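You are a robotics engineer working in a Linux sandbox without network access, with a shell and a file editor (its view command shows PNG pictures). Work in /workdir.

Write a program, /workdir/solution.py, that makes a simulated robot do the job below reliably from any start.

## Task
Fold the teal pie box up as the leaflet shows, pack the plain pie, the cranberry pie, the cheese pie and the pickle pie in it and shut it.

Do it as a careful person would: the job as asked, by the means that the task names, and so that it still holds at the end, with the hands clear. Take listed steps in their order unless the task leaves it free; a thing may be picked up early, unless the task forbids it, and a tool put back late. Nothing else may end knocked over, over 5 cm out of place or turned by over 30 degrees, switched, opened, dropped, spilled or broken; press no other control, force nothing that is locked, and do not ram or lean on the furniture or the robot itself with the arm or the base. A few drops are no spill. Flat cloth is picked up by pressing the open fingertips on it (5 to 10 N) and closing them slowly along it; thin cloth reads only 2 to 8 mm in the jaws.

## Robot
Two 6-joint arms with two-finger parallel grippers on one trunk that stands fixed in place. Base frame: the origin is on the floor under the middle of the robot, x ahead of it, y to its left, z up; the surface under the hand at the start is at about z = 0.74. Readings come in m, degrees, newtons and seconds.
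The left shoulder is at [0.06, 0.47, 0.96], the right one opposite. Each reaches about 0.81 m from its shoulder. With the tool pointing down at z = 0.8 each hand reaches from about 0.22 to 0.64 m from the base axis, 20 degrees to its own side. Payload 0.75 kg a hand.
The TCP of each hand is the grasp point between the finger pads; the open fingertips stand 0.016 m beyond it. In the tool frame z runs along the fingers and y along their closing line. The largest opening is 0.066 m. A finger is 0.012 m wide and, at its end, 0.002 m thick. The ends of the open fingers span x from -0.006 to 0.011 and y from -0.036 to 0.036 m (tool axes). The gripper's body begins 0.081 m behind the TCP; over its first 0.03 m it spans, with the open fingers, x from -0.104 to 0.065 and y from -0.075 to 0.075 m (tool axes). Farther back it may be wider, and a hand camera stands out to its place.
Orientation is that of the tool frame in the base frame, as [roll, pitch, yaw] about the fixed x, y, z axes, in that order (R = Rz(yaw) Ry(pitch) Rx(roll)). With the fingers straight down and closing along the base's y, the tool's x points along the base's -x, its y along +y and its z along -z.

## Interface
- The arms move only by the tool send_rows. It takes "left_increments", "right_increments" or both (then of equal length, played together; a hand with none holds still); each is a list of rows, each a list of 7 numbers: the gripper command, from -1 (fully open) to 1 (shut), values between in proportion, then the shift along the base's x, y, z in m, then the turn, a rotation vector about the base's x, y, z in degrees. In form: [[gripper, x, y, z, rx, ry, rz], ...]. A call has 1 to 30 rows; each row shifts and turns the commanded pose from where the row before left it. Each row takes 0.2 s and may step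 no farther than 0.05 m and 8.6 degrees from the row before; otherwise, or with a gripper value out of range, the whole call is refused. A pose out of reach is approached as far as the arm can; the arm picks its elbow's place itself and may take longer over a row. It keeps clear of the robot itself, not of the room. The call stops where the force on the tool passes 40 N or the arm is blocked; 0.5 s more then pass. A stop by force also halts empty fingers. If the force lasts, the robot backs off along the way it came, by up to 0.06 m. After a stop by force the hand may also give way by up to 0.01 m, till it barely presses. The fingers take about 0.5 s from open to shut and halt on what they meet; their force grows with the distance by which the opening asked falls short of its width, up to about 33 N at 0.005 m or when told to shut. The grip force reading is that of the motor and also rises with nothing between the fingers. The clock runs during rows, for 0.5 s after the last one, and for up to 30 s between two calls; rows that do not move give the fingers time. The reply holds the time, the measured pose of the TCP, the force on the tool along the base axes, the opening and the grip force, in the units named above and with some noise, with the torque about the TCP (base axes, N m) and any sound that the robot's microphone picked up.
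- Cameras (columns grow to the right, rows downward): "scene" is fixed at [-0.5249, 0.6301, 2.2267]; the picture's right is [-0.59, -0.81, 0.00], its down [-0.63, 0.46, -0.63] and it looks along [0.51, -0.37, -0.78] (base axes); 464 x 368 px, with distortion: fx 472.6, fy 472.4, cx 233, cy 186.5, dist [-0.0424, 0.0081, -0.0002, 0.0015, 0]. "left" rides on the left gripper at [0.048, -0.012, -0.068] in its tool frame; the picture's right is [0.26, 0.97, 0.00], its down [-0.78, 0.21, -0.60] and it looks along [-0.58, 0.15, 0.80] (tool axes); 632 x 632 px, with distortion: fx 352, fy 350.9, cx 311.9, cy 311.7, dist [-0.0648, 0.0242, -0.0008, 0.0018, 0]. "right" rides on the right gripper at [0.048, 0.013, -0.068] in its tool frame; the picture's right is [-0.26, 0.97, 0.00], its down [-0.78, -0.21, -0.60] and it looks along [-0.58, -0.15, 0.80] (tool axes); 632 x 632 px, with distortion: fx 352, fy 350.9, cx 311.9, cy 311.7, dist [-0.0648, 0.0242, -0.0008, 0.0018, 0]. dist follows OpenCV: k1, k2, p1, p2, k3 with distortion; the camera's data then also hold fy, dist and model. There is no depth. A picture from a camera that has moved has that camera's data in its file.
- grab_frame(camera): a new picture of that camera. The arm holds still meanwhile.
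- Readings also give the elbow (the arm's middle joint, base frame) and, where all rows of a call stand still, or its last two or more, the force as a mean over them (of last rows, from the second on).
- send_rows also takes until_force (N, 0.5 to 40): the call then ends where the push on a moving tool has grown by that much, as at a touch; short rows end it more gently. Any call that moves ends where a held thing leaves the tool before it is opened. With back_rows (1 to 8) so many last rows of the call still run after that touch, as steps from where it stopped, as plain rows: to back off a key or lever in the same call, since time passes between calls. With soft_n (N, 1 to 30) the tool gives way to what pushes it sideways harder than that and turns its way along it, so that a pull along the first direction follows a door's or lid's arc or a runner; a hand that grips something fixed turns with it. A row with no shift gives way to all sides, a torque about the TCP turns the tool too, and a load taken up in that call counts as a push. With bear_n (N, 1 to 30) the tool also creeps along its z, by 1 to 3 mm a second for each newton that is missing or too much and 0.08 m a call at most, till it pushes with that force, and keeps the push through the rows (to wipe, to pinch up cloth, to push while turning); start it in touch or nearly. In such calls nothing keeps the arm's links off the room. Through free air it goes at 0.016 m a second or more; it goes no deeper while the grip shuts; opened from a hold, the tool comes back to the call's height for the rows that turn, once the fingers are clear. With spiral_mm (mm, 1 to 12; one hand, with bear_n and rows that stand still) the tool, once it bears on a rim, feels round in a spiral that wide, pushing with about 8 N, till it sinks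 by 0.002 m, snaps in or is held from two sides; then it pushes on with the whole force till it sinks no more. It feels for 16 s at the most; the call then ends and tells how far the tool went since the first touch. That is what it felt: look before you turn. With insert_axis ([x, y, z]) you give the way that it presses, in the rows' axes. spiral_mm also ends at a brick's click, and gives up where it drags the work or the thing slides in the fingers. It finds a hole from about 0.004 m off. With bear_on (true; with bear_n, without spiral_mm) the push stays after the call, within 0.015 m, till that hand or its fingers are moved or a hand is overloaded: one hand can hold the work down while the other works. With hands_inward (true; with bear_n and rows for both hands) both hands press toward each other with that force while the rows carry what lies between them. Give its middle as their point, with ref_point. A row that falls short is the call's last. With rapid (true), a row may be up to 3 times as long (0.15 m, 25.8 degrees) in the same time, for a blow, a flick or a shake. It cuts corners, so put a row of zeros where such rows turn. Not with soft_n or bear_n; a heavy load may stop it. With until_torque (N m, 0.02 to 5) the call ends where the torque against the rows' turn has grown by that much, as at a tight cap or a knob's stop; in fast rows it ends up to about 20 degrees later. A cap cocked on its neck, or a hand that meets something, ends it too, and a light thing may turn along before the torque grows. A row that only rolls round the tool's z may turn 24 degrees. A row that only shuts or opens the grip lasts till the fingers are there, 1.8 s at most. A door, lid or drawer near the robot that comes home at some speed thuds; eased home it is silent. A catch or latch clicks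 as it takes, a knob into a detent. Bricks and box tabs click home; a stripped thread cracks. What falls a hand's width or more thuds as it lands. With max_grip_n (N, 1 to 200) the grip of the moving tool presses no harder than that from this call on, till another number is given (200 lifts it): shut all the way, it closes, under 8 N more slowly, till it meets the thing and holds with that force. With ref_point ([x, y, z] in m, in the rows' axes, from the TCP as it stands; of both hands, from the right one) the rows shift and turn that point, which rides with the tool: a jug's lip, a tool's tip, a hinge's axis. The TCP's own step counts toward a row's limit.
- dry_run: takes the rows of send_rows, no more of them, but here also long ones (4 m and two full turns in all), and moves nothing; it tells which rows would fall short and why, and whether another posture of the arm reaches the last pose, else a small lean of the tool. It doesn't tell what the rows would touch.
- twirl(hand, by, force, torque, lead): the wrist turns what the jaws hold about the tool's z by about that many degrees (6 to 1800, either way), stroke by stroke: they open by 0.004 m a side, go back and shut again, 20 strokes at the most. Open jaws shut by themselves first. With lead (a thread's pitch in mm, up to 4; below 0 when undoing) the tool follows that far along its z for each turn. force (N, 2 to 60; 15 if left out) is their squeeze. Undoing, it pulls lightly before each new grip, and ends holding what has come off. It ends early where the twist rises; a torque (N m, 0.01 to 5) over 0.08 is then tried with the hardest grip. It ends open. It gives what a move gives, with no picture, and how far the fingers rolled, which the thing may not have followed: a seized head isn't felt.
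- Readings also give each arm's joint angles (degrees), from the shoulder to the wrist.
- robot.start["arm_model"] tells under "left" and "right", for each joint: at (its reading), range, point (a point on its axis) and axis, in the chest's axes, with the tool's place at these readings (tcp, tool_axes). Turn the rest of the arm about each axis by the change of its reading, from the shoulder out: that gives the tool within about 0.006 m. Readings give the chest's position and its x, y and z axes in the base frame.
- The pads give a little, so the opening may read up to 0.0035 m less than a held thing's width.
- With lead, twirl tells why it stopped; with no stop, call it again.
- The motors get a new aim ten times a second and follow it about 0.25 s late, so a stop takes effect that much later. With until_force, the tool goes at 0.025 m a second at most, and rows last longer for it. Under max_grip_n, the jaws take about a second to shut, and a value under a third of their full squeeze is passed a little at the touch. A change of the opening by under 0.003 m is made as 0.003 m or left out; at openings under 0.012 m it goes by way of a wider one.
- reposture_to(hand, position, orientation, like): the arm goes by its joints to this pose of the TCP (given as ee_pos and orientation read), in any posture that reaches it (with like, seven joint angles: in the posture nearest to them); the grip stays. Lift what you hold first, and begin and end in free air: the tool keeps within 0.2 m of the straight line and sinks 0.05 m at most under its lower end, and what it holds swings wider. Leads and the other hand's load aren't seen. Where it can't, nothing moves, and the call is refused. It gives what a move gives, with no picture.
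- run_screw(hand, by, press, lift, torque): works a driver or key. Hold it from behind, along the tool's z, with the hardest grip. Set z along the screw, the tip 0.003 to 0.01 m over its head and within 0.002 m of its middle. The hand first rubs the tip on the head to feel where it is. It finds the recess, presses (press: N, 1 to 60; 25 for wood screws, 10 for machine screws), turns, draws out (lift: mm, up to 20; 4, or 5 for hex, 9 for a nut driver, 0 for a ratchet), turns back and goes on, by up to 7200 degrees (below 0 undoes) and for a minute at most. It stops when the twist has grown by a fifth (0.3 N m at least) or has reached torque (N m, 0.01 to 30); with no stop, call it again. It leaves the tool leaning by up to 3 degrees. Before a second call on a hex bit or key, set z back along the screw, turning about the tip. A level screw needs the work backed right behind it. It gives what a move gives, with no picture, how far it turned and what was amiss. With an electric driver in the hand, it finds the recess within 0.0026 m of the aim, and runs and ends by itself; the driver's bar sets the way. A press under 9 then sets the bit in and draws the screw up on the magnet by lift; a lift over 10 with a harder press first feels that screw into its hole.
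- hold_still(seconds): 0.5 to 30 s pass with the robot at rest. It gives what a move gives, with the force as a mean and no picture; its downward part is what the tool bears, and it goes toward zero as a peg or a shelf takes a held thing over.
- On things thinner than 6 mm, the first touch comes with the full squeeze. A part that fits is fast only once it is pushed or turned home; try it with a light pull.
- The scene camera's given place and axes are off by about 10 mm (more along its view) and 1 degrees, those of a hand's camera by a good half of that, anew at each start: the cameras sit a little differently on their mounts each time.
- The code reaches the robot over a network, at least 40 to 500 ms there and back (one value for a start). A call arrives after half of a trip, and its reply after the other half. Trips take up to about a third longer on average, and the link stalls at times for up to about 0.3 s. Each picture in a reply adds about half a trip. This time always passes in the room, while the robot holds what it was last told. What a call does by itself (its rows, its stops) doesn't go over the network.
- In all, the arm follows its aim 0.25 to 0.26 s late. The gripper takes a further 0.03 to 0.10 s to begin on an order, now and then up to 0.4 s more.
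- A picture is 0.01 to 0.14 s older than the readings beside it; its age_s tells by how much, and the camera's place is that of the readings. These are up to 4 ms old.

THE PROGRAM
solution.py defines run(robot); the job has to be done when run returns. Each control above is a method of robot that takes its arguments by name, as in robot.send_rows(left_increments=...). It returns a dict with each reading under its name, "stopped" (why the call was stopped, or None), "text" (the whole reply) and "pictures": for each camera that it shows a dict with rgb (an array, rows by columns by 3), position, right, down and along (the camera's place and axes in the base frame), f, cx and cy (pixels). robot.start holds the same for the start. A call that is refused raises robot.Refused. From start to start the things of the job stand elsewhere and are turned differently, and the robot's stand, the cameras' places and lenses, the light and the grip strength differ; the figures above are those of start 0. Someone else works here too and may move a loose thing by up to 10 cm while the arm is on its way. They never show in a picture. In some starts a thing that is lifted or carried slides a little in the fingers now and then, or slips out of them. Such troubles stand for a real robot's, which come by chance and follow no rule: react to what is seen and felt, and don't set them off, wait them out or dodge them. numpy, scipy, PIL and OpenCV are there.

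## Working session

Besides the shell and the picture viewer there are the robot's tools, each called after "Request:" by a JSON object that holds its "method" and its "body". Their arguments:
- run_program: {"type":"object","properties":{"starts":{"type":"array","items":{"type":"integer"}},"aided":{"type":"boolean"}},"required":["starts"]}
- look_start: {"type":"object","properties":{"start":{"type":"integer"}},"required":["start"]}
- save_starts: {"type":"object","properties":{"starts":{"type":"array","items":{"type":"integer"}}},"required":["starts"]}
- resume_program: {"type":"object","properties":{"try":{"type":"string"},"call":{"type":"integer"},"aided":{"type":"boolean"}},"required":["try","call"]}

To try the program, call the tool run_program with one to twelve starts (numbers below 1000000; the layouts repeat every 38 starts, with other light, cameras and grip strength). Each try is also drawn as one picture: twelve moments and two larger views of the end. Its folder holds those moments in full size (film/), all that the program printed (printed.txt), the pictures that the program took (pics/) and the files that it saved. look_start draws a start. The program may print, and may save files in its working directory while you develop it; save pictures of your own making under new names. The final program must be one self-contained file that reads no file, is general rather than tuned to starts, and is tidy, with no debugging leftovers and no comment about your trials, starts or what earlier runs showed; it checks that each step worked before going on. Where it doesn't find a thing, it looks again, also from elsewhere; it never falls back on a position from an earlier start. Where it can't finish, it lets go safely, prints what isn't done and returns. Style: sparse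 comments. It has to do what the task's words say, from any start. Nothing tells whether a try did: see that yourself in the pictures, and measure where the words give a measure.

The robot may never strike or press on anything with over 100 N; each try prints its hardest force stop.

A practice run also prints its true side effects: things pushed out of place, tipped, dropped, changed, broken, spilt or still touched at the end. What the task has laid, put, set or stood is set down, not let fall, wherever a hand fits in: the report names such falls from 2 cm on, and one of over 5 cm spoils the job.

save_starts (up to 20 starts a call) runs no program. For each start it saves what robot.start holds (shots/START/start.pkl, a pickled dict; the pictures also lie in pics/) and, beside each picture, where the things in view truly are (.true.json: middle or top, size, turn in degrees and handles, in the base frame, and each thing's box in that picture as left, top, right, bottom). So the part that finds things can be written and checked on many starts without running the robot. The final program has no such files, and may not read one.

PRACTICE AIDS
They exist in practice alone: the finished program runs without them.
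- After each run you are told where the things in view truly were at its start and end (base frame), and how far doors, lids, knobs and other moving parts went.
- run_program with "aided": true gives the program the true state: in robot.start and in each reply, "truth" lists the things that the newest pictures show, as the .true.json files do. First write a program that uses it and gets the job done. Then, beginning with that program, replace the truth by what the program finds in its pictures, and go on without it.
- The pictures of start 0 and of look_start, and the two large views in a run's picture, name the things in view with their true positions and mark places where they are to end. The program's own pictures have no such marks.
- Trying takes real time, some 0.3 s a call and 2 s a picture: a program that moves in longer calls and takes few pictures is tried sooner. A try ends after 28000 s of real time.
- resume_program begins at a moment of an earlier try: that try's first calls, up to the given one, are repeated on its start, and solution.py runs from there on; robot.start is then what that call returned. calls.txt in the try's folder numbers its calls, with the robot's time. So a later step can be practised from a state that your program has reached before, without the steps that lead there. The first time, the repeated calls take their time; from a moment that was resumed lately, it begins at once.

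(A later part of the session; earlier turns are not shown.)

```bash
cd /workdir && cat src/55_watch.py src/60_stroke.py
```

```text
# ---------------------------------------------------------------- keeping an eye on the carton

class Watcher(Cell):
    """Follows the carton's place and shape with the hands' cameras."""

    def __init__(self, robot):
        super().__init__(robot)
        self.wary, self.fixed = True, set()

    def carton_view(self, view):
        for top in [*self.pies.values(), *(self.box.at(*top) for top in self.box.cargo if self.box.angles["lid"] < 60)]:
            view.hide(top + PIE_RIMS, 4)
        return view

    def observe(self, hand, view=None):
        """Corrects the carton's place from where the hand stands."""
        slack = {name: 2.5 for name, angle in self.box.angles.items() if abs(angle) > 1 and name not in self.fixed}
        box, _, info = fit_carton([self.carton_view(view or self.look(hand))], self.box, (1.0, 0.2), (8.0, 4.0), slack, WIDE_SEARCH)
        if info["hits"] > 25 and info["share"] > 0.4:
            self.box = box
        elif info["free"] > 50 and self.wary:
            raise Astray("the carton is not where it was")

    def insight(self, hand, q, doubts):
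        """How much a picture from the joint angles q would tell about each doubtful crease and about the carton's place."""
        arm, view = self[hand], copy.copy(self.last_views[hand])
        view.T, view.hidden = arm.pose_at(q) @ arm.mount, np.zeros_like(view.hidden)
        for finger in (-1, 1):
            view.hide(apply(arm.pose_at(q), finger_points(MAX_OPEN, (finger,))), 5)
        self[self.other(hand)].cover(view, False)
        frames = self.box.frames()
        P, u, n, owner, free = visible_edges(self.carton_view(view), view.T, np.array(list(frames.values())))
        told, weight = [], np.where(free, 1.0, 0.15)
        for crease in doubts:
            turn = frames[crease] @ about(vec(*PANELS[crease][1], 0), PANELS[crease][2]) @ inv(frames[crease])
            shift = ((view.project(apply(turn, P)) - u) * n).sum(1).clip(-1, 1)
            told.append((weight * shift ** 2)[owner == NAMES.index(crease)].sum())
        return np.array(told + [weight[~MOVED_BY[owner][:, [CREASES.index(c) for c in doubts]].any(1)].sum() / 10])

    def inspect(self, hand, doubts, least=1):
        """Measures the carton from good viewpoints; doubts gives the range in which to seek the angle of each crease."""
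        doubts = {crease: span for crease, span in doubts.items() if crease not in self.fixed}
        target = np.mean([self.box.point(name, *OUTLINES[NAMES.index(name)].mean(0)) for name in (*doubts, "floor")], 0)
        distance = 300 if {"lid", "flap"} & set(doubts) or not doubts else 240
        options = [(q, self.insight(hand, q, doubts))
                   for q in self.vantages(hand, target, distance, lambda sights: 3 * (sights[:, 2] + 0.8) ** 2, 12)]
        views, told, box, info = [], 0.5, self.box, {"share": 0}
        while options and len(views) < 3:
            q, gain = options.pop(int(np.argmax([np.log(told + gain).mean() - np.abs(q - self[hand].aimed).max() / 250
                                                 for q, gain in options])))
            self.go(hand, q, MAX_OPEN)
            views.append(self.carton_view(self.look(hand)))
            told = told + gain
            box, info = measure(views, self.box, doubts)
            if info["share"] < 0.5:
                box, info = max((box, info), measure(views, search_carton(views, self.box), doubts), key=lambda fit: fit[1]["hits"])
            if len(views) >= least and info["share"] > 0.6 and \
                    all(info["crease_hits"][c] >= 8 and info["angle_sd"][c] < 2 for c in doubts):
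                break
        if info["share"] < 0.45:
            raise Astray("the carton was not made out")
        self.box = box
# ---------------------------------------------------------------- planning strokes

# The tool's pose, its opening, the force it gives, the carton's shape and the way in which the pushed panel goes.
Stop = namedtuple("Stop", "T opening push box way", defaults=[Z])
Plan = namedtuple("Plan", "cost hand finger stops hold")  # stops(box) gives the stroke; hold is the other hand's pose on the box
Course = namedtuple("Course", "hand stops joints told cost")
HOLDS = np.array([rot(Z * spin) @ rot(Y * tilt) @ aim(-Z, X) for spin in range(0, 360, 15) for tilt in range(-36, 37, 9)])
HOLD_FORCE, HOLD_READING, DRAG_FORCE, ARMS_APART = 22.0, 31.0, 12.0, 20.0


def standing(R, opening, finger, p):
    """The tool's pose with the lowest corner of a finger (or, for 0, the point between the two) at p."""
    points = finger_points(opening, (finger,) if finger else (-1, 1)) @ R.T
    t = R @ (fingertip(opening, finger) - X * TIP_WIDTH / 2 * np.clip(5 * R[2, 0], -1, 1))
    return pose(p - vec(t[0], t[1], points[:, 2].min()), R)


def touching(box, name, u, v, R, opening, finger, gap=0.0):
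    """The tool's pose with a fingertip over the point (u, v) of a panel, so that the finger just meets its outer face."""
    F = box.frames()[name]
    T = pose(apply(F, vec(u, v, 0)) - R @ fingertip(opening, finger), R)
    P = apply(inv(F) @ T, finger_points(opening, (finger,) if finger else (-1, 1), FINE_HULL))
    lines = EDGE_LINES[NAMES.index(name)]
    over = (P[:, :2] @ lines[:, :2].T + lines[:, 2] < 0.3).all(1)
    return pose(-F[:3, 2] * (P[over, 2].max(initial=0) + CARD / 2 + gap)) @ T


def shifted(T, d):
    return pose(d) @ T


def grasp_at(p, along, flip):
    """The tool's pose in the flat blank, closing across the card with its fingertips at p; finger flip is on the inner face."""
    return pose(p, np.stack([np.cross(flip * Z, along), flip * Z, along], 1)) @ pose(-fingertip(0))


def backed(stop, distance):
    return stop._replace(T=stop.T @ pose(-Z * distance))


def on_the_way(box, target):
    count = 4 + int(np.linalg.norm(rotvec(target @ inv(box.T))) / 12)
    return [box.moved(blend(box.T, target, t)) for t in np.linspace(0, 1, count)]


def drag_stops(box, target, hold):
    """The open fingertips, pressed on the flat blank, drag it to a place."""
    way, force = on_the_way(box, target), DRAG_FORCE * (0.3 * unit((target - box.T)[:3, 3]) - Z)

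    def stop(shape, height, push=NO_FORCE):
        return Stop(shifted(shape.T @ hold, Z * height), MAX_OPEN, push, shape)

    return [stop(box, 45), stop(box, 0), stop(box, 0, -Z * DRAG_FORCE)] + [stop(shape, 0, force) for shape in way] + \
        [stop(way[-1], height) for height in (0, 12, 45)]


def shove_stops(box, target, s, v, lean, flip):
    """The fingers take a standing side from above and set the carton down in a pose."""
    grasp, way = grasp_at(vec(s * 107, v, 0), rot(Z * lean) @ X * -s, flip), on_the_way(box, target)

    def stop(shape, opening, height=0.0):
        return Stop(shifted(shape.frames()["side" + SIGN[s]] @ grasp, Z * height), opening, NO_FORCE, shape)

    return [stop(box, 26, 45), stop(box, 26), stop(box, 0)] + [stop(shape, 0, 3) for shape in way] + \
        [stop(way[-1], 0), stop(way[-1], 26), stop(way[-1], 26, 45)]


def counter(push):
    """What the holding hand gives while the other one pushes."""
    return -Z * HOLD_FORCE - 0.5 * push * [1, 1, 0]


def arms_gap(hand, Q, mate, others):
    """The least gap between two arms that go through lists of joint angles in step."""
    (P, radius), (O, _) = body(hand, Q, MAX_OPEN), body(mate, others, MAX_OPEN)
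    return (np.linalg.norm(P[:, COARSE, None] - O[:, None, COARSE], axis=-1) - radius[COARSE, None] - radius[COARSE]).min()


class Planner(Watcher):
    """Chooses how the hands stand for a stroke, and plays it."""

    def __init__(self, robot):
        super().__init__(robot)
        self.holding, self.in_vain, self.last_way = {}, [], None

    def reachable(self, hand, points, cost, opening=0.0, finger=0, orientations=ORIENTATIONS):
        """(cost, orientation) for those tool orientations with which a fingertip gets to all the points."""
        R = orientations[np.isfinite(cost)]
        T = poses(np.array(points)[:, None] - R @ fingertip(opening, finger), R)
        room = ease(inverses(hand, T) - self[hand].errors[:6]).min(0)
        bulk = np.einsum("...ij,kj->...ki", T[..., :3, :3], BALL_CENTRE[ON_HAND]) + T[..., None, :3, 3]
        free = gap_to_blocks(bulk, BALL_RADIUS[ON_HAND], self.fixtures).min((0, 2)) > 5
        cost = cost[np.isfinite(cost)] + 6 / np.maximum(room, 1)
        return [(k, r) for k, r, ok in zip(cost, R, free & (room > 2)) if ok]

    def joints_along(self, hand, stops):
        Q = inverses(hand, np.array([s.T for s in stops]))
        smooth = np.abs(np.diff(Q, axis=0)).max(initial=0) < 90
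        return Q if smooth and ease(Q - self[hand].error_at(Q[len(Q) // 2])).min() > 2 else None

    def room_along(self, hand, Q, stops, touched):
        """The least gap, beyond what is needed, between the arm and all that it is not to touch on its way."""
        least, n = np.inf, len(BALLS) - 2
        for q, stop in zip(Q, stops):
            P, radius = body(hand, q, stop.opening)
            P, radius = P[0, 2:], radius[2:]
            least = min(least, gap_to_blocks(P, radius, self.fixtures).min() - 7, (P[:n, 2] - radius[:n]).min() - TABLE - 6,
                        gap_to_blocks(P[:n], radius[:n], panel_blocks(stop.box)).min() - 5,
                        gap_to_blocks(P[n:], 0, panel_blocks(stop.box, touched)).min() - 3,
                        P[P[:, 2] < TABLE + 1.5, 0].min(initial=np.inf) - self.table_edge)
            if least < 0:
                break
        return least

    def hold_options(self, hand, spots, target=None):
        """Ways to press the carton on the table with both open fingertips, best first, as (cost, pose in the box frame)."""
        options = []
        for k, spot in spots:
            points = [self.box.at(*spot, CARD), self.box.at(*spot, 50)] + ([] if target is None else [apply(target, vec(*spot, CARD))])
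            options += [(c, inv(self.box.T) @ standing(R, MAX_OPEN, 0, points[0]))
                        for c, R in self.reachable(hand, points, k + 0.3 * (1 + HOLDS[:, 2, 2]), MAX_OPEN, 0, HOLDS)]
        options.sort(key=lambda o: o[0])
        now = self.holding.get(hand)
        if now is not None:
            options[:0] = [(k / 2, now) for k, spot in spots if np.linalg.norm(apply(now, fingertip(0))[:2] - spot) < 8][:1]
        return options

    def course(self, hand, stops, touched, finger=0):
        """The true joint angles and the commands along a stroke, with a cost for how tight it is; None if it does not fit."""
        Q = self.joints_along(hand, stops)
        room = -1 if Q is None else self.room_along(hand, Q, stops, touched)
        if room < 0:
            return None
        told = self[hand].commands(Q, [s.push for s in stops], finger)
        if gap_to_self(hand, told, max(s.opening for s in stops)).min() < 7 or ease(told).min() < 0:
            return None
        twist = max(abs(np.cross(s.T[:3, 3] - SHOULDER[hand], s.push)[2]) for s in stops) / 1000 / STIFFNESS[0] / MOST_STRAIN
        return Course(hand, stops, Q, told, 2 / (room + 2) + 4 / max(ease(Q).min(), 2) + 3 * max(twist - 0.85, 0))

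    def fitting(self, hand, options, touched, tries):
        """Of the strokes (cost, finger, stops), best first, those that fit and differ from each other, each with its course."""
        tried = []
        for cost, finger, make in sorted(options, key=lambda o: o[0])[:8 * tries]:
            if len(tried) >= tries:
                return
            stops = make(self.box)
            T = stops[len(stops) // 2].T
            if all(np.abs((T - other)[:3] / [0.2, 0.2, 0.2, 20]).max() >= 1 for other in tried):
                course = self.course(hand, stops, touched, finger)
                if course:
                    tried.append(T)
                    again = sum((hand, finger) == way[:2] and np.linalg.norm(rotvec(stops[0].T @ way[2])) < 20 for way in self.in_vain)
                    yield Plan(cost + course.cost + 0.7 * again, hand, finger, make, None), course

    def holder_for(self, course, holds):
        """The first of the holds (costs, poses, joints, bodies) that keeps clear of the working arm and of the raised panels."""
        mate, stops = self[self.other(course.hand)], course.stops
        P, radius = body(course.hand, course.joints, MAX_OPEN)
        few = np.linspace(0, len(P) - 1, 4).astype(int)
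        raised = list({T.round(1).tobytes(): (T, half) for s in stops for T, half in panel_blocks(s.box, s.box.lying())}.values())
        costs, poses_, joints, bodies = holds
        index = np.flatnonzero(gap_between(bodies[:, BULKY], radius[BULKY], P[few][:, BULKY].reshape(-1, 3),
                                           np.tile(radius[BULKY], 4)).min(1) > ARMS_APART)
        for chunk in np.array_split(index, len(index) // 25 + 1):
            chunk = chunk[gap_between(bodies[chunk][:, COARSE], radius[COARSE], P[:, COARSE].reshape(-1, 3),
                                      np.tile(radius[COARSE], len(P))).min(1, initial=np.inf) > ARMS_APART]
            for i in chunk[gap_to_blocks(bodies[chunk], radius, raised).min(1, initial=np.inf) > 8][:4]:
                told = mate.commands(joints[[i] * len(stops[::2])], [counter(s.push) for s in stops[::2]])
                if gap_to_self(mate.hand, told, MAX_OPEN).min() > 7 and ease(told).min() > 0 and \
                        arms_gap(course.hand, course.told[::2], mate.hand, told) > 2:
                    return costs[i], poses_[i]
        return np.inf, None

    def holds(self, hand, spots):
        """The ways to hold the carton that keep clear of the room, as arrays of costs, poses, joints and bodies."""
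        found, n = self.hold_options(hand, spots), len(BALLS)
        costs, poses_ = np.array([k for k, _ in found]), [T for _, T in found]
        joints = inverses(hand, self.box.T @ np.array(poses_).reshape(-1, 4, 4)) if found else np.zeros((0, 6))
        bodies, radius = body(hand, joints, MAX_OPEN)
        fits = np.flatnonzero((gap_to_blocks(bodies[:, 2:], radius[2:], self.fixtures).min(1) > 8) &
                              ((bodies[:, :n, 2] - radius[:n]).min(1) > TABLE + 8))
        return costs[fits], [poses_[i] for i in fits], joints[fits], bodies[fits]

    def choose(self, hand, options, touched, spots=None, tries=14, beat=np.inf):
        """The best of the strokes (cost, finger, stops) that fits, with a place for the other hand to hold the carton."""
        holds, best = None, None
        for plan, course in self.fitting(hand, [o for o in options if o[0] < beat], touched, tries):
            if plan.cost - course.cost >= beat + 0.7 * len(self.in_vain):
                break
            if spots and plan.cost < beat:
                holds = holds or self.holds(self.other(hand), spots)
                extra, hold = self.holder_for(course, holds)
                plan = plan._replace(cost=plan.cost + extra, hold=hold)
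            if plan.cost < beat:
                best, beat = plan, plan.cost
        return best

    def pair(self, first, second, cost=lambda a, b: 0):
        """The best two strokes, one from each list of (plan, course), that the hands can play in step; None if there are none."""
        for (a, one), (b, other) in sorted(product(first, second), key=lambda p: p[0][0].cost + p[1][0].cost + cost(p[0][1], p[1][1]))[:60]:
            if arms_gap(a.hand, one.joints, b.hand, other.joints) > ARMS_APART and arms_gap(a.hand, one.told, b.hand, other.told) > 2:
                return a, b
        return None

    def best_of(self, groups):
        """The best plan over groups of (hand, options, touched, spots); None if there is none."""
        best = None
        for group in sorted((g for g in groups if g[1]), key=lambda g: min(o[0] for o in g[1])):
            best = self.choose(*group, beat=best.cost if best else np.inf) or best
        return best

    def let_go(self, hand):
        if self.holding.pop(hand, None) is not None:
            self.move(hand, [self[hand].T, shifted(self[hand].T, Z * 12), shifted(self[hand].T, Z * 45)], step=8)

    def arrange(self, goals):
        """Brings one or both hands to (pose, opening) through free air, getting the other arm out of the way if need be."""
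        joints = {h: self[h].joints_for(T) for h, (T, _) in goals.items()}
        order = list(goals)
        if len(order) == 2 and self.clearance(order[0], joints[order[0]], blocks=[])[0] < 25:
            order.reverse()
        for hand in order:
            mate = self.other(hand)
            if mate not in self.holding and self.clearance(hand, joints[hand], blocks=[], table=False)[0] < 4:
                self.park(mate)
            self.go(hand, joints[hand], goals[hand][1], margin=20)

    def press_down(self, hand, hold):
        T = self.box.T @ hold
        self[hand].finger = 0
        self.move(hand, [shifted(T, Z * 8), T, (T, -Z * HOLD_FORCE)], step=6)
        self[hand].brace(HOLD_READING)
        self.holding[hand] = hold

    def take_up(self, plan):
        """Sets the holding hand down and brings the working hand to the start of its stroke."""
        hand, mate, first = plan.hand, self.other(plan.hand), plan.stops(self.box)[0]
        self.let_go(hand)
        if plan.hold is None or plan.hold is not self.holding.get(mate):
            self.let_go(mate)
        if plan.hold is not None and mate not in self.holding:
            self.arrange({mate: (shifted(self.box.T @ plan.hold, Z * 45), MAX_OPEN), hand: (first.T, first.opening)})
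            self.observe(mate)
            self.press_down(mate, plan.hold)
        else:
            self.arrange({hand: (first.T, first.opening)})
        self[hand].finger, self.last_way = plan.finger, (hand, plan.finger, inv(first.T))

    def begin(self, plan):
        """Gets ready for a stroke, looks where the carton is and returns the stops."""
        self.take_up(plan)
        self.observe(plan.hand)
        return plan.stops(self.box)

    def stroke(self, hand, stops, step=5.0, turn=3.0, **options):
        """Plays the stops, while a holding hand pushes back."""
        track, start = [], None
        for stop in stops:
            track += self.track(hand, [(stop.T, stop.push)], stop.opening, step, turn, start)
            start = track[-1]
        tracks, mate = {hand: track}, self[self.other(hand)]
        if mate.hand in self.holding:
            tracks[mate.hand] = [(mate.aimed, mate.grip, counter(push)) for _, _, push in track]
        self.play(tracks, **options)
        if mate.hand in self.holding and np.linalg.norm(mate.lag) > 14:
            raise Astray("the holding hand slipped")

    def duet(self, stops, step=5.0, turn=3.0):
        """Plays equally long lists of stops on both hands in step."""
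        tracks = {hand: [] for hand in stops}
        for both in zip(*stops.values()):
            parts = [self.track(hand, [(stop.T, stop.push)], stop.opening, step, turn, track[-1] if track else None)
                     for (hand, track), stop in zip(tracks.items(), both)]
            count = max(map(len, parts))
            for track, part in zip(tracks.values(), parts):
                track += [part[(k * len(part)) // count] for k in range(count)]
        self.play(tracks)

    def drive(self, hand, stops, step=4.0, follow=False):
        """Pushes through the stops, aiming farther or less far as the finger lags or leads. False if it slipped off."""
        arm, extra, deeper = self[hand], 0.0, 0.0
        for stop in stops:
            across = unit(stop.push - (stop.push @ stop.way) * stop.way) * follow
            self.stroke(hand, [stop._replace(T=shifted(stop.T, extra * stop.way + deeper * across))], step=step)
            lag = arm.lag - extra * stop.way
            if lag @ stop.way < -22 or np.linalg.norm(lag) > 26:
                return False
            give = arm.give(stop.way)
            extra = np.clip(extra + 0.7 * lag @ stop.way, -give * max(stop.push @ stop.way, 0), min(7 * give + 4, 24))
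            deeper = np.clip(deeper - 0.8 * lag @ across, -4, 10)
        return True

    def pause(self, seconds):
        for part in np.diff(np.r_[np.arange(0, seconds, 30), seconds]):
            self.take(self.robot.hold_still(seconds=max(float(part), 0.5)))

    def back_off(self, hand):
        """Lets go of whatever the hand holds or touches and draws back along the fingers."""
        arm = self[hand]
        if hand in self.holding:
            self.let_go(hand)
        elif self.clearance(hand, arm.joints, arm.opening)[0] < 12:
            opening = min(arm.opening + 18, MAX_OPEN) if arm.opening > arm.grip + 1 else arm.grip
            self.stroke(hand, [Stop(arm.T, opening, NO_FORCE, None)] * 3 + [Stop(arm.T @ pose(-Z * 50), opening, NO_FORCE, None)])

    def play_plan(self, plan, peak=0, seconds=0):
        """Plays a stroke, waiting for the fingers where they open or shut, and holds the stop with the index peak."""
        stops = self.begin(plan)
        for part in (stops[:peak + 1], stops[peak + 1:]):
            batch = []
            for stop in part:
                if abs(stop.opening - (batch[-1].opening if batch else self[plan.hand].grip)) > 18:
                    self.stroke(plan.hand, batch + [stop] * 3, step=6, turn=4)
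                    batch = []
                else:
                    batch.append(stop)
            if batch:
                self.stroke(plan.hand, batch, step=6, turn=4)
            self.pause(seconds)
            seconds = 0
        self.box = stops[-1].box
        return plan.hand

    def upright_sides(self):
        return [s for s in SIGN if self.box.angles["side" + SIGN[s]] > 70]

    def leeway(self, box):
        """How far a carton lies within bounds: on the table, off the other things and, where it stands up, off the platform."""
        P = box.outline()
        return min(gap_to_blocks(P, 0, self.things + [pie_block(top) for top in self.pies.values()]).min() - 20,
                   P[P[:, 2] > TABLE + 20, 0].min(initial=np.inf) - 190, P[:, 0].min() - 60, box.T[0, 3] - self.table_edge - 50)

    def places(self, spots):
        """Poses to which the carton can be brought, those nearest to one of the spots (x, y, yaw) first."""
        here, scale = vec(*self.box.T[:2, 3], self.box.yaw), vec(35, 60, 13)
        if cos(here[2]) < 0:
            spots = [(x, -y, 180 - yaw) for x, y, yaw in spots]
        yaws = np.arange(-32, 33, 8.0) + 180 * (cos(here[2]) < 0) if self.upright_sides() else here[2:]
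        grid = lattice(np.arange(280, 501, 15.0), np.arange(-200, 261, 20.0), yaws)

        def apart(a, b):
            return np.linalg.norm(np.c_[(a - b)[:, :2], wrap((a - b)[:, 2])] / scale, axis=1)

        tried, least = here[None], min(self.leeway(self.box), 0)
        for place in grid[np.argsort(np.min([apart(grid, spot) for spot in spots], 0) + 0.1 * apart(grid, here))]:
            box = self.box.moved(Carton(*place).T)
            if apart(tried, place).min() > 0.75 and self.leeway(box) >= 0 and \
                    all(self.leeway(shape) >= least - 8 for shape in on_the_way(self.box, box.T)[1:-1]):
                tried = np.vstack([tried, place])
                yield box

    def plan_slide(self, target):
        """A plan to bring the carton to a pose: by a side if one is up, else by dragging it."""
        if self.upright_sides():
            return self.best_of([(hand, [(abs(v - 30) / 150 + (lean / 70) ** 2, 0, lambda box, how=(s, v, lean, flip): shove_stops(box, target, *how))
                                         for v in (30, 0, -30, 55) for lean in range(-48, 49, 12) for flip in (-1, 1)], ["side" + SIGN[s]], None, 9)
                                 for s in self.upright_sides() for hand in HANDS])
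        spots = [(abs(x) / 150 + abs(y - 45) / 150, vec(x, y)) for x in (-30, 0, 30) for y in (45, 0, 80, -45)]
        return self.best_of([(hand, [(k, 0, lambda box, hold=hold: drag_stops(box, target, hold)) for k, hold in self.hold_options(hand, spots, target)],
                              self.box.lying(), None, 8) for hand in HANDS])

    def slide_box(self, target):
        """Brings the carton to a pose. False if neither hand can."""
        plan = self.plan_slide(target)
        if plan:
            for hand in HANDS:
                self.let_go(hand)
            self.park(self.other(plan.hand))
            self.inspect(self.play_plan(plan), {})
        return plan is not None

    def situate(self, planner, spots, good):
        """A plan for a stroke. Where the best one costs more than good, the carton is first brought to a better place."""
        plan = planner()
        for slack in (0.35, 0.8, np.inf):
            if plan and plan.cost < good + slack:
                return plan
            here, better, bar = self.box, [], plan.cost - 0.35 if plan else np.inf
            for count, self.box in enumerate(list(islice(self.places(spots), 30))):
                trial = planner()
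                if trial and trial.cost < bar:
                    better, bar = [self.box.T] + better, trial.cost
                if min(bar, plan.cost if plan else np.inf) < good + 0.08 * count:
                    break
            self.box = here
            if not any(map(self.slide_box, better)):
                break
            plan = planner()
        if plan is None:
            raise Astray("no way to reach the carton")
        return plan
```

```bash
cd /workdir && cat src/70_fold.py src/75_lid.py
```

```text
# ---------------------------------------------------------------- folding

HOOK_OPENING, WRING_FORCE = 44.0, 14.0
LOCKED = {"front": 89.5, "ridge": 80.0, "inner": 99.0} | {name + n: 90.0 for name in ("side", "fear") for n in SIGN.values()}
CREASE_LENGTH = {name: 40.0 if "ear" in name else 160.0 if name[:4] in ("wing", "flap") else 176.0 for name in CREASES}

# A free edge by which a crease is folded: its panel, the way to the crease, places along it with the spots for the
# holding hand, and how far the creases in between give under the load.
Edge = namedtuple("Edge", "crease panel inward places flex")


def rest_after(peak):
    return max(0.6 * (peak - 15), 0.7 * peak - 18, 0)


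def side_edge(s):
    return Edge("side" + SIGN[s], "side" + SIGN[s], -s * X, [
        (vec(s * 131.85, y), [(abs(dx - 25) / 60 + (abs(v - y) / 60) ** 2, vec(-s * dx, v))
                              for dx in (10, 40) for v in range(-75, 76, 25) if abs(v - y) <= 80]) for y in (-60, 0, 60)], {})


def floor_spots(*ys):
    return [(abs(x) / 80 + k / 10, vec(x, y)) for k, y in enumerate(ys) for x in (-25, 0, 25)]


def front_edge(flex):
    return Edge("front", "inner", Y, [(vec(0, -185.3), floor_spots(30, 0, 55))], {"ridge": flex, "inner": flex})


def lid_edge(crease, flex):
    return Edge(crease, "flap", -Y, [(vec(x, 346.2), floor_spots(0, -25, 25, -45)) for x in (0, -30, 30)], flex)


def loaded(box, edge, angle, load=1.0):
    """The carton with an edge's crease at an angle and the creases in between bent by a share of the full load."""
    return box.bent({edge.crease: angle} | {c: box.angles[c] + k * min(load, 1) for c, k in edge.flex.items()})


def pad_cost(box, inward, finger, lean_wanted):
    """How well each tool orientation turns a finger's pad to an edge, leaning back from it like a spatula."""
    pad = -finger * ORIENTATIONS[:, :, 1]
    lean = np.degrees(np.arcsin(pad[:, 2]))
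    askew = np.degrees(np.arccos(np.clip(unit(pad[:, :2]) @ box.way(*inward)[:2], -1, 1)))
    roll = np.degrees(np.arcsin(np.abs(ORIENTATIONS[:, 2, 0])))
    cost = ((lean - lean_wanted) / 16) ** 2 + (askew / 22) ** 2 + (roll / 45) ** 2
    return np.where((lean > 7) & (lean < lean_wanted + 14) & (askew < 26), cost, np.inf)


def nip_cost(box, inward, finger):
    """The lowest corner of the fingertip has to meet the edge first: a higher one slips over it."""
    corner = -np.sign(ORIENTATIONS[:, 2:, 0]) * ORIENTATIONS[:, :, 0] * TIP_WIDTH
    ahead = corner @ box.way(*inward)
    return np.where((ahead > 0.9) & (corner[:, 2] < -0.9), pad_cost(box, inward, finger, 14) + ((ahead - 1.8) / 4) ** 2, np.inf)


def hook_cost(box, inward, finger):
    return pad_cost(box, inward, finger, 25)


def crease_force(box, crease, p, bend=60.0):
    """The force at p that holds a crease bent so far beyond its rest."""
    F = box.frames()[crease]
    way = np.cross(F[:3, :3] @ PANELS[crease][2], p - apply(F, vec(*PANELS[crease][1], 0)))
    return way / (way @ way) * CREASE_LENGTH[crease] * np.clip(bend / 36, 0, 1.15)


def nip_stops(box, edge, place, R, finger, top, preload):
    """A fingertip presses on the cut edge of a flat panel and takes it up by friction."""
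    inward, start = box.way(*edge.inward), box.angles[edge.crease]
    p = box.point(edge.panel, *place, -CARD / 2)
    gap = max(p[2] - TABLE, 0)
    under, down = min(gap, 7) * (0.25 * inward - Z), -Z * (gap < 7)

    def stop(p, push=NO_FORCE, shape=box, way=Z):
        return Stop(standing(R, HOOK_OPENING, finger, p + under), HOOK_OPENING, push, shape, way)

    stops = [stop(p - inward * 11 + Z * 36), stop(p - inward * 7), stop(p - inward * 7, 3 * down), stop(p, inward + 2 * down),
             stop(p, inward * preload + 2 * down)]
    for angle in np.linspace(start, top, 8)[1:]:
        shape = loaded(box, edge, angle, (angle - start) / 20)
        p = shape.point(edge.panel, *place, -CARD / 2)
        lift = crease_force(shape, edge.crease, p, 2.4 * (angle - start))
        chord = unit(np.cross(box.way(*PANELS[edge.crease][2]), lift))
        stops.append(stop(p, chord * preload + lift, shape, unit(lift)))
    after = box.bent({c: max(rest_after(shape.angles[c]), box.angles[c]) for c in (edge.crease, *edge.flex)})
    return stops + [stop(p, NO_FORCE, shape), stop(p - inward * 20 + Z * 12, NO_FORCE, after)]


def hooked(box, edge, place, R, finger, gap=0.0, depth=13.0):
    """The tool's pose with a finger reaching round a panel's free edge to its outer face."""
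    F = box.frames()[edge.panel][:3, :3]
    pad = -finger * R[:, 1]
    share = pad @ F[:, 2] if pad @ F @ edge.inward > 0 else 1.0
    for d in np.arange(depth, -1, -0.7):
        T = touching(box, edge.panel, *(place + edge.inward[:2] * d * share), R, HOOK_OPENING, finger)
        if apply(T, finger_points(HOOK_OPENING))[:, 2].min() > TABLE - 0.3:
            break
    return shifted(T, -box.way(*edge.inward) * gap)


def hook_stops(box, edge, place, R, finger, peak, depth=13.0):
    """A finger gets behind a panel that stands ajar and folds it to the peak angle. The last four stops let it go."""
    start, pad = box.angles[edge.crease], -finger * R[:, 1]
    up = unit(np.cross(pad, box.way(*PANELS[edge.crease][2])))
    up *= np.sign(up[2])
    first, gap = hooked(box, edge, place, R, finger, 7, depth), box.point(edge.panel, *place)[2] - TABLE - 2.5
    down = -3 * Z * (gap < depth)
    stops = [Stop(shifted(first, up * (depth + 20)), HOOK_OPENING, NO_FORCE, box), Stop(first, HOOK_OPENING, down, box)]
    for angle in np.r_[start, start + 5, np.linspace(start + 12, peak, int((peak - start) / 14) + 1)]:
        shape = loaded(box, edge, angle, (angle - start) / 12)
        F = shape.frames()[edge.panel][:3, :3]
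        along = F @ edge.inward
        T = hooked(shape, edge, place, R, finger, depth=np.interp(-pad @ along, [-0.55, 0], [min(gap, depth), depth]))
        force = crease_force(shape, edge.crease, apply(T, fingertip(HOOK_OPENING, finger)), (angle - start + 3) * (1 + (start < 25)))
        force += unit(force) * np.clip(0.5 * (angle - 132), 0, 7) * edge.crease.startswith("side")
        slope = np.clip(1.2 * (pad @ along) / max(pad @ unit(force), 0.05), 0, 2.0)
        push = force + along * (np.linalg.norm(force) + 0.5) * slope + down * (angle == start)
        stops.append(Stop(T, HOOK_OPENING, push, shape, unit(force)))
    rest = rest_after(peak)
    for angle, load in (((2 * peak + rest) / 3, 0.5), ((peak + 2 * rest) / 3, 0.2), (rest, 0)):
        shape = loaded(box, edge, angle, load)
        T = hooked(shape, edge, place, R, finger, 6 * (angle == rest), depth)
        stops.append(Stop(T, HOOK_OPENING, load * crease_force(shape, edge.crease, apply(T, fingertip(HOOK_OPENING, finger))), shape))
    return stops + [Stop(shifted(stops[-1].T, up * (depth + 25)), HOOK_OPENING, NO_FORCE, shape)]


def ear_spot(ear, reach=40.0, height=15.0):
    return (1 if ear[-1] == "+" else -1) * (86.5 + height), (1 if ear[0] == "b" else -1) * (88.3 + reach)


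def ear_cost(box, ear, finger):
    """The fingertip has to meet an ear first: a push high up tips the side in and jams the ear on the floor."""
    ribs = np.array([(x, finger * y, -1) for x in (0.206, -0.362) for y in (0, 0.425)])
    normals = np.array([box.bent({ear: a}).frames()[ear][:3, 2] for a in (0, 35)])
    overhang = np.einsum("nij,rj,ki->nrk", ORIENTATIONS, ribs, normals).max((1, 2))
    facing = -finger * ORIENTATIONS[:, :, 1] @ normals[0]
    tilt = np.degrees(np.arccos(-ORIENTATIONS[:, 2, 2]))
    return np.where((overhang < 0.06) & (facing > 0.6) & (tilt < 43), (tilt / 40) ** 2 + 4 * np.maximum(overhang + 0.05, 0), np.inf)


def ear_stops(box, ear, R, finger, peak):
    """A finger sweeps an ear round its upright crease."""
    start, rest = box.angles[ear], rest_after(peak)
    up = unit(Z - R[:, 2])

    def stop(angle, load, gap=0.0, lift=0.0):
        shape = box.bent({ear: angle})
        push = load * crease_force(shape, ear, shape.point(ear, *ear_spot(ear)))
        return Stop(shifted(touching(shape, ear, *ear_spot(ear), R, HOOK_OPENING, finger, gap), up * lift), HOOK_OPENING, push, shape)

    return [stop(start, 0, 12, 50), stop(start, 0, 12)] + [stop(a, a > start) for a in np.linspace(start, peak, 9)] + \
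        [stop((2 * peak + rest) / 3, 0.5), stop((peak + 2 * rest) / 3, 0), stop(rest, 0, 7), stop(rest, 0, 7, 50)]


def roll_stops(box, u, roll, finger, lean):
    """One finger rolls the inner wall over the front wall; the other backs the front wall up, and the two squeeze low down."""
    start, rolled = min(box.angles["front"], 80), box.angles["ridge"] + box.angles["inner"]
    astride = rolled > 65

    def stop(front, total, load=1.0, gap=0.0, lift=0.0):
        ridge = np.interp(total, [0, rolled, max(rolled + 40, 115), 180], [0, box.angles["ridge"], 70, 90])
        shape = box.bent({"front": front, "ridge": ridge, "inner": total - ridge})
        tilt = np.interp(total, [100, 165], [lean, 0])
        R = box.T[:3, :3] @ rot(X * (tilt + (90 - front) * astride)) @ rot(Y * roll) @ aim(-Z, -finger * X)
        T = touching(shape, "inner", u, -143.5 - np.interp(total, [40, 90], [27, 32]), R, 0, finger, gap)
        height = apply(inv(shape.frames()["front"]) @ T, fingertip(0))[2]
        opening = np.clip((height + CARD / 2 + 1) / cos(tilt) + gap, 42 * (total < 90 and not astride), 62)
        T = shifted(T, lift * (-R[:, 2] if astride else Z)) @ pose(-Y * finger * opening / 2)
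        force = load * crease_force(shape, "front" if front < 90 else "inner", apply(T, fingertip(opening, finger)))
        return Stop(T, opening, force * [0, 0, 1] if total > 100 and front == 90 else force, shape)

    def squeeze(y, z, opening, wring=0):
        R = box.T[:3, :3] @ rot(-X * wring) @ rot(Y * roll) @ aim(-Z, -finger * X)
        return Stop(pose(box.at(u, y, z) - R @ fingertip(0), R), opening, NO_FORCE, box.bent(LOCKED))

    last = [squeeze(*s) for s in ((-81, 12, 25), (-84, 10, 18), (-88, 11, 0), (-88, 11, 0, 12), (-88, 11, 24), (-88, 65, 24))]
    if rolled > 150 and start == 80:
        return [squeeze(-81, 65, 36), squeeze(-81, 20, 34)] + last
    rolled = min(rolled, 130)
    return [stop(start, rolled, 0, 8, 42), stop(start, rolled, 0, 8)] + \
        [stop(a, rolled + 13 * (a - start) / (90 - start), (a - start) / (90 - start)) for a in np.linspace(start, 89.9, 4)] + \
        [stop(90, total) for total in np.linspace(min(rolled + 28, 144), 147, 10 - int(rolled / 18))] + last


class Folder(Planner):
    def plan_edge(self, edge, stops, angles, cost, **how):
        """The best plan, over places, hands and fingers, for a stroke on a free edge."""
        groups, turn = [], self.box.T[:3, :3].T
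        for (place, spots), hand in product(edge.places, HANDS):
            points = [loaded(self.box, edge, a, a != angles[0]).point(edge.panel, *place) for a in angles]
            options = [(k, finger, lambda box, R=turn @ R, finger=finger, place=place: stops(box, edge, place, box.T[:3, :3] @ R, finger, **how))
                       for finger in (1, -1) for k, R in self.reachable(hand, points, cost(self.box, edge.inward, finger), HOOK_OPENING, finger)]
            groups.append((hand, options, [edge.panel, edge.crease], spots))
        return self.best_of(groups)

    def plan_nip(self, edge, top, preload):
        return self.plan_edge(edge, nip_stops, (0, top), nip_cost, top=top, preload=preload)

    def plan_hook(self, edge, peak):
        start = self.box.angles[edge.crease]
        return self.plan_edge(edge, hook_stops, (start, (start + peak) / 2, peak), hook_cost, peak=peak)

    def plan_ear(self, ear, peak):
        turn, end = self.box.T[:3, :3].T, np.sign(ear_spot(ear)[1])
        points = [self.box.bent({ear: a}).point(ear, *ear_spot(ear)) for a in (0, 70, peak)]
        spots = floor_spots(-end * 20, -end * 50) + (floor_spots(90) if end < 0 else [])
        return self.best_of([(hand, [(k, finger, lambda box, R=turn @ R, finger=finger: ear_stops(box, ear, box.T[:3, :3] @ R, finger, peak))
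                                     for finger in (1, -1) for k, R in self.reachable(
                                         hand, points, ear_cost(self.box, ear, finger), HOOK_OPENING, finger)], [ear], spots)
                             for hand in HANDS])

    def plan_roll(self):
        options = [((roll / 30) ** 2 + abs(u) / 30 + abs(lean - 22) / 20, finger, lambda box, how=(u, roll, finger, lean): roll_stops(box, *how))
                   for u in (0, -20, 20) for roll in range(-40, 41, 10) for finger in (1, -1) for lean in (22, 12)]
        return self.best_of([(hand, options, ["front", "ridge", "inner"], floor_spots(50, 25, 75)) for hand in HANDS])

    def nip(self, plan):
        stops = self.begin(plan)
        for part in (stops[1:3], stops[3:4], stops[4:5]):
            self.stroke(plan.hand, part, step=3.5)
        if self.drive(plan.hand, stops[5:-2], step=3, follow=True):
            self.stroke(plan.hand, stops[-2:])
            self.box = stops[-1].box
        return plan.hand

    def hook(self, plan, seconds):
        stops = self.begin(plan)
        self.stroke(plan.hand, stops[1:2])
        if self.drive(plan.hand, stops[2:-4] + stops[-5:-4]):
            self.pause(seconds)
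            self.stroke(plan.hand, stops[-4:], step=7)
            self.box = stops[-1].box
        return plan.hand

    def sweep(self, plan, seconds):
        stops = self.begin(plan)
        self.stroke(plan.hand, stops[:-4])
        self.pause(seconds)
        self.stroke(plan.hand, stops[-4:], step=7)
        self.box = stops[-1].box
        return plan.hand

    def latch(self, hand, upright, wrung):
        """Squeezes the double wall thin, then wrings it, which drives the tabs down into their slots."""
        arm, self.heard = self[hand], ""
        for cycle in range(3):
            start = upright._replace(T=blend(upright.T, wrung.T, -0.35 * (cycle > 0)))
            for squeeze in range(4):
                if squeeze == 0 or arm.opening > 9.5:
                    again = [start._replace(opening=arm.opening + 4)] * 3 * (cycle + squeeze > 0)
                    self.stroke(hand, again + [start] * 8, max_grip_n=FULL_FORCE)
            if self.heard.count("click") < 2:
                self.stroke(hand, [start] * 6 + [start._replace(T=blend(start.T, wrung.T, t)) for t in np.linspace(0, 1, 16)] + [wrung] * 4,
                            max_grip_n=WRING_FORCE)
            if self.heard.count("click") >= 2:
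                break
        return "click" in self.heard

    def roll(self, plan):
        """Rolls the inner wall in and squeezes it till its tabs click home."""
        stops, arm = self.begin(plan), self[plan.hand]
        self.stroke(plan.hand, stops[:2])
        for stop in stops[2:-4]:
            self.stroke(plan.hand, [stop], step=3)
            if arm.lag[2] < (-7 if stop.push.any() else -13):
                self.stroke(plan.hand, [Stop(shifted(arm.T, self.box.way(0, -y, z)), 46, NO_FORCE, None)
                                        for y, z in ((0, 0), (10, 25), (30, 55))])
                return plan.hand
        clicked = self.latch(plan.hand, *stops[-4:-2])
        self.stroke(plan.hand, stops[-2:-1] * 4 + stops[-1:], max_grip_n=FULL_FORCE)
        self.box, self.fixed = stops[-1].box, {"ridge", "inner"} if clicked else set()
        return plan.hand
# ---------------------------------------------------------------- the lid

# For each panel that hangs on the lid: the way out from its crease, and points on the crease with the side to reach them from.
HEMS = {"wing" + SIGN[s]: (s * X, [(vec(s * 82.1, y, 0), s) for y in (279, 270)]) for s in SIGN} | {
    "flap": (Y, [(vec(x, 309.6, 0), side) for x in (0, -35, 35) for side in (1, -1)])}
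HEM_WIDTH = 36.6


def raise_stops(box, u, lean, flip, bend, pull):
    """The fingers take the lid by its flap and pull on it as they swing it up, which brings the back wall along."""
    grasp = grasp_at(vec(u, 322, 0), rot(Z * lean) @ -Y, flip)

    def stop(back, lid, opening=0, force=0.0):
        shape = box.bent({"back": back, "lid": lid, "flap": np.interp(back + lid, [80, 118], [0, -bend])})
        return Stop(shape.frames()["flap"] @ grasp, opening, shape.frames()["lid"][:3, :3] @ vec(0, force, 0.12 * force), shape)

    back, lid = box.angles["back"], box.angles["lid"]
    lifted = stop(back, max(lid, 36 - back), 44)
    first = lifted._replace(T=shifted(lifted.T, box.point("flap", u, 322) - lifted.box.point("flap", u, 322)), box=box)
    last = stop(46, lid + 6, 26)
    return [backed(first, 45), first, lifted, lifted._replace(opening=0)] + \
        [stop(b, 28, force=pull) for b in np.linspace(back + 8, 90, 8)] + \
        [stop(76, 22, force=pull / 2), stop(62, 18), stop(46, lid + 6), last, backed(last, 45)]


def bend_stops(box, panel, point, lean, flip, lower, peak):
    """The fingers take a wing or the flap by its faces and turn it in, laying the lid back by a share meanwhile."""
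    out = HEMS[panel][0]
    grasp = grasp_at(point + out * 19, rot(Z * lean) @ -out, flip)
    start, rest = box.angles[panel], rest_after(peak)

    def stop(angle, opening=0):
        keep = 1 - lower * np.clip((angle - start) / (peak - start), 0, 1)
        shape = box.bent({panel: angle, "back": box.angles["back"] * keep, "lid": box.angles["lid"] * keep})
        return Stop(shape.frames()[panel] @ grasp, opening, NO_FORCE, shape)

    return [backed(stop(start, 36), 42), stop(start, 36)] + [stop(a) for a in np.linspace(start, peak, 9)] + \
        [stop(a) for a in np.linspace(peak, rest, 4)[1:]] + [stop(rest, 22), backed(stop(rest, 22), 42)]


def clamp_stops(box, panel, point, lean, flip, most, peak, reach=29.0):
    """One finger on the back of the lid and one on a standing wing or flap squeeze the corner between them flat."""
    out, F = HEMS[panel][0], box.frames()["lid"]
    start = box.angles[panel]

    def stop(angle, force=0.0, above=0.0, behind=0.0):
        tip = min(90 - angle / 2, most)
        turn = rot(np.cross(Z, out) * tip)
        R = turn @ grasp_at(point, rot(Z * lean) @ -out, flip)[:3, :3]
        p = point + out * (reach * cos(angle) + CARD / 2 * sin(angle)) + Z * (reach * sin(angle) - CARD / 2 * cos(angle))
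        width = (p[2] + CARD / 2) / cos(tip) + behind + np.interp(angle, [95, 125], [3, -1.5])
        p = p + np.sign(R[:, 0] @ turn @ out) * R[:, 0] * TIP_WIDTH / 2 + turn @ Z * (above - width) / 2
        return Stop(F @ pose(p, R) @ pose(-fingertip(0)), min(width + above, MAX_OPEN), F[:3, :3] @ -out * force, box.bent({panel: angle}))

    first, last = stop(start, 0, 11, 5), stop(peak, 0, 38, 6)._replace(box=box.bent({panel: rest_after(peak)}))
    return [backed(first, 55), first] + \
        [stop(a, np.interp(a, [start, start + 15, 115, 135], [0, 3, 3, 0])) for a in np.linspace(start, peak, 12)] + [last, backed(last, 60)]


class LidFolder(Folder):
    def plan_raise(self, pull):
        options = [(abs(u) / 40 + (lean / 45) ** 2 + bend / 40, 0, lambda box, how=(u, lean, flip, bend): raise_stops(box, *how, pull))
                   for u in (0, -25, 25) for lean in range(-45, 46, 15) for flip in (-1, 1) for bend in (0, 15, 30)]
        return self.best_of([(hand, options, ["flap"], floor_spots(10, -10, -30), 30) for hand in HANDS])

    def plan_bend(self, panel, peak):
        lowers = (0, 0.4, 0.8) if panel == "flap" else (0,)
        options = [((lean / 130) ** 2 + lower + i / 10, 0, lambda box, how=(point, side * lean, flip, lower): bend_stops(box, panel, *how, peak))
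                   for i, (point, side) in enumerate(HEMS[panel][1]) for lean in range(0, 76, 5) for flip in (-1, 1) for lower in lowers]
        return self.best_of([(hand, options, [panel], floor_spots(10, -10, -30), 30) for hand in HANDS])

    def plan_clamp(self, panel, peak):
        options = [((lean / 130) ** 2 + i / 10 + (50 - most) / 30, 0, lambda box, how=(point, side * lean, flip, most): clamp_stops(box, panel, *how, peak))
                   for i, (point, side) in enumerate(HEMS[panel][1]) for lean in range(0, 71, 10) for flip in (-1, 1) for most in (50, 40, 30)]
        return self.best_of([(hand, options, [panel, "lid"] + ["flap"], floor_spots(10, -10, -30), 30) for hand in HANDS])
```

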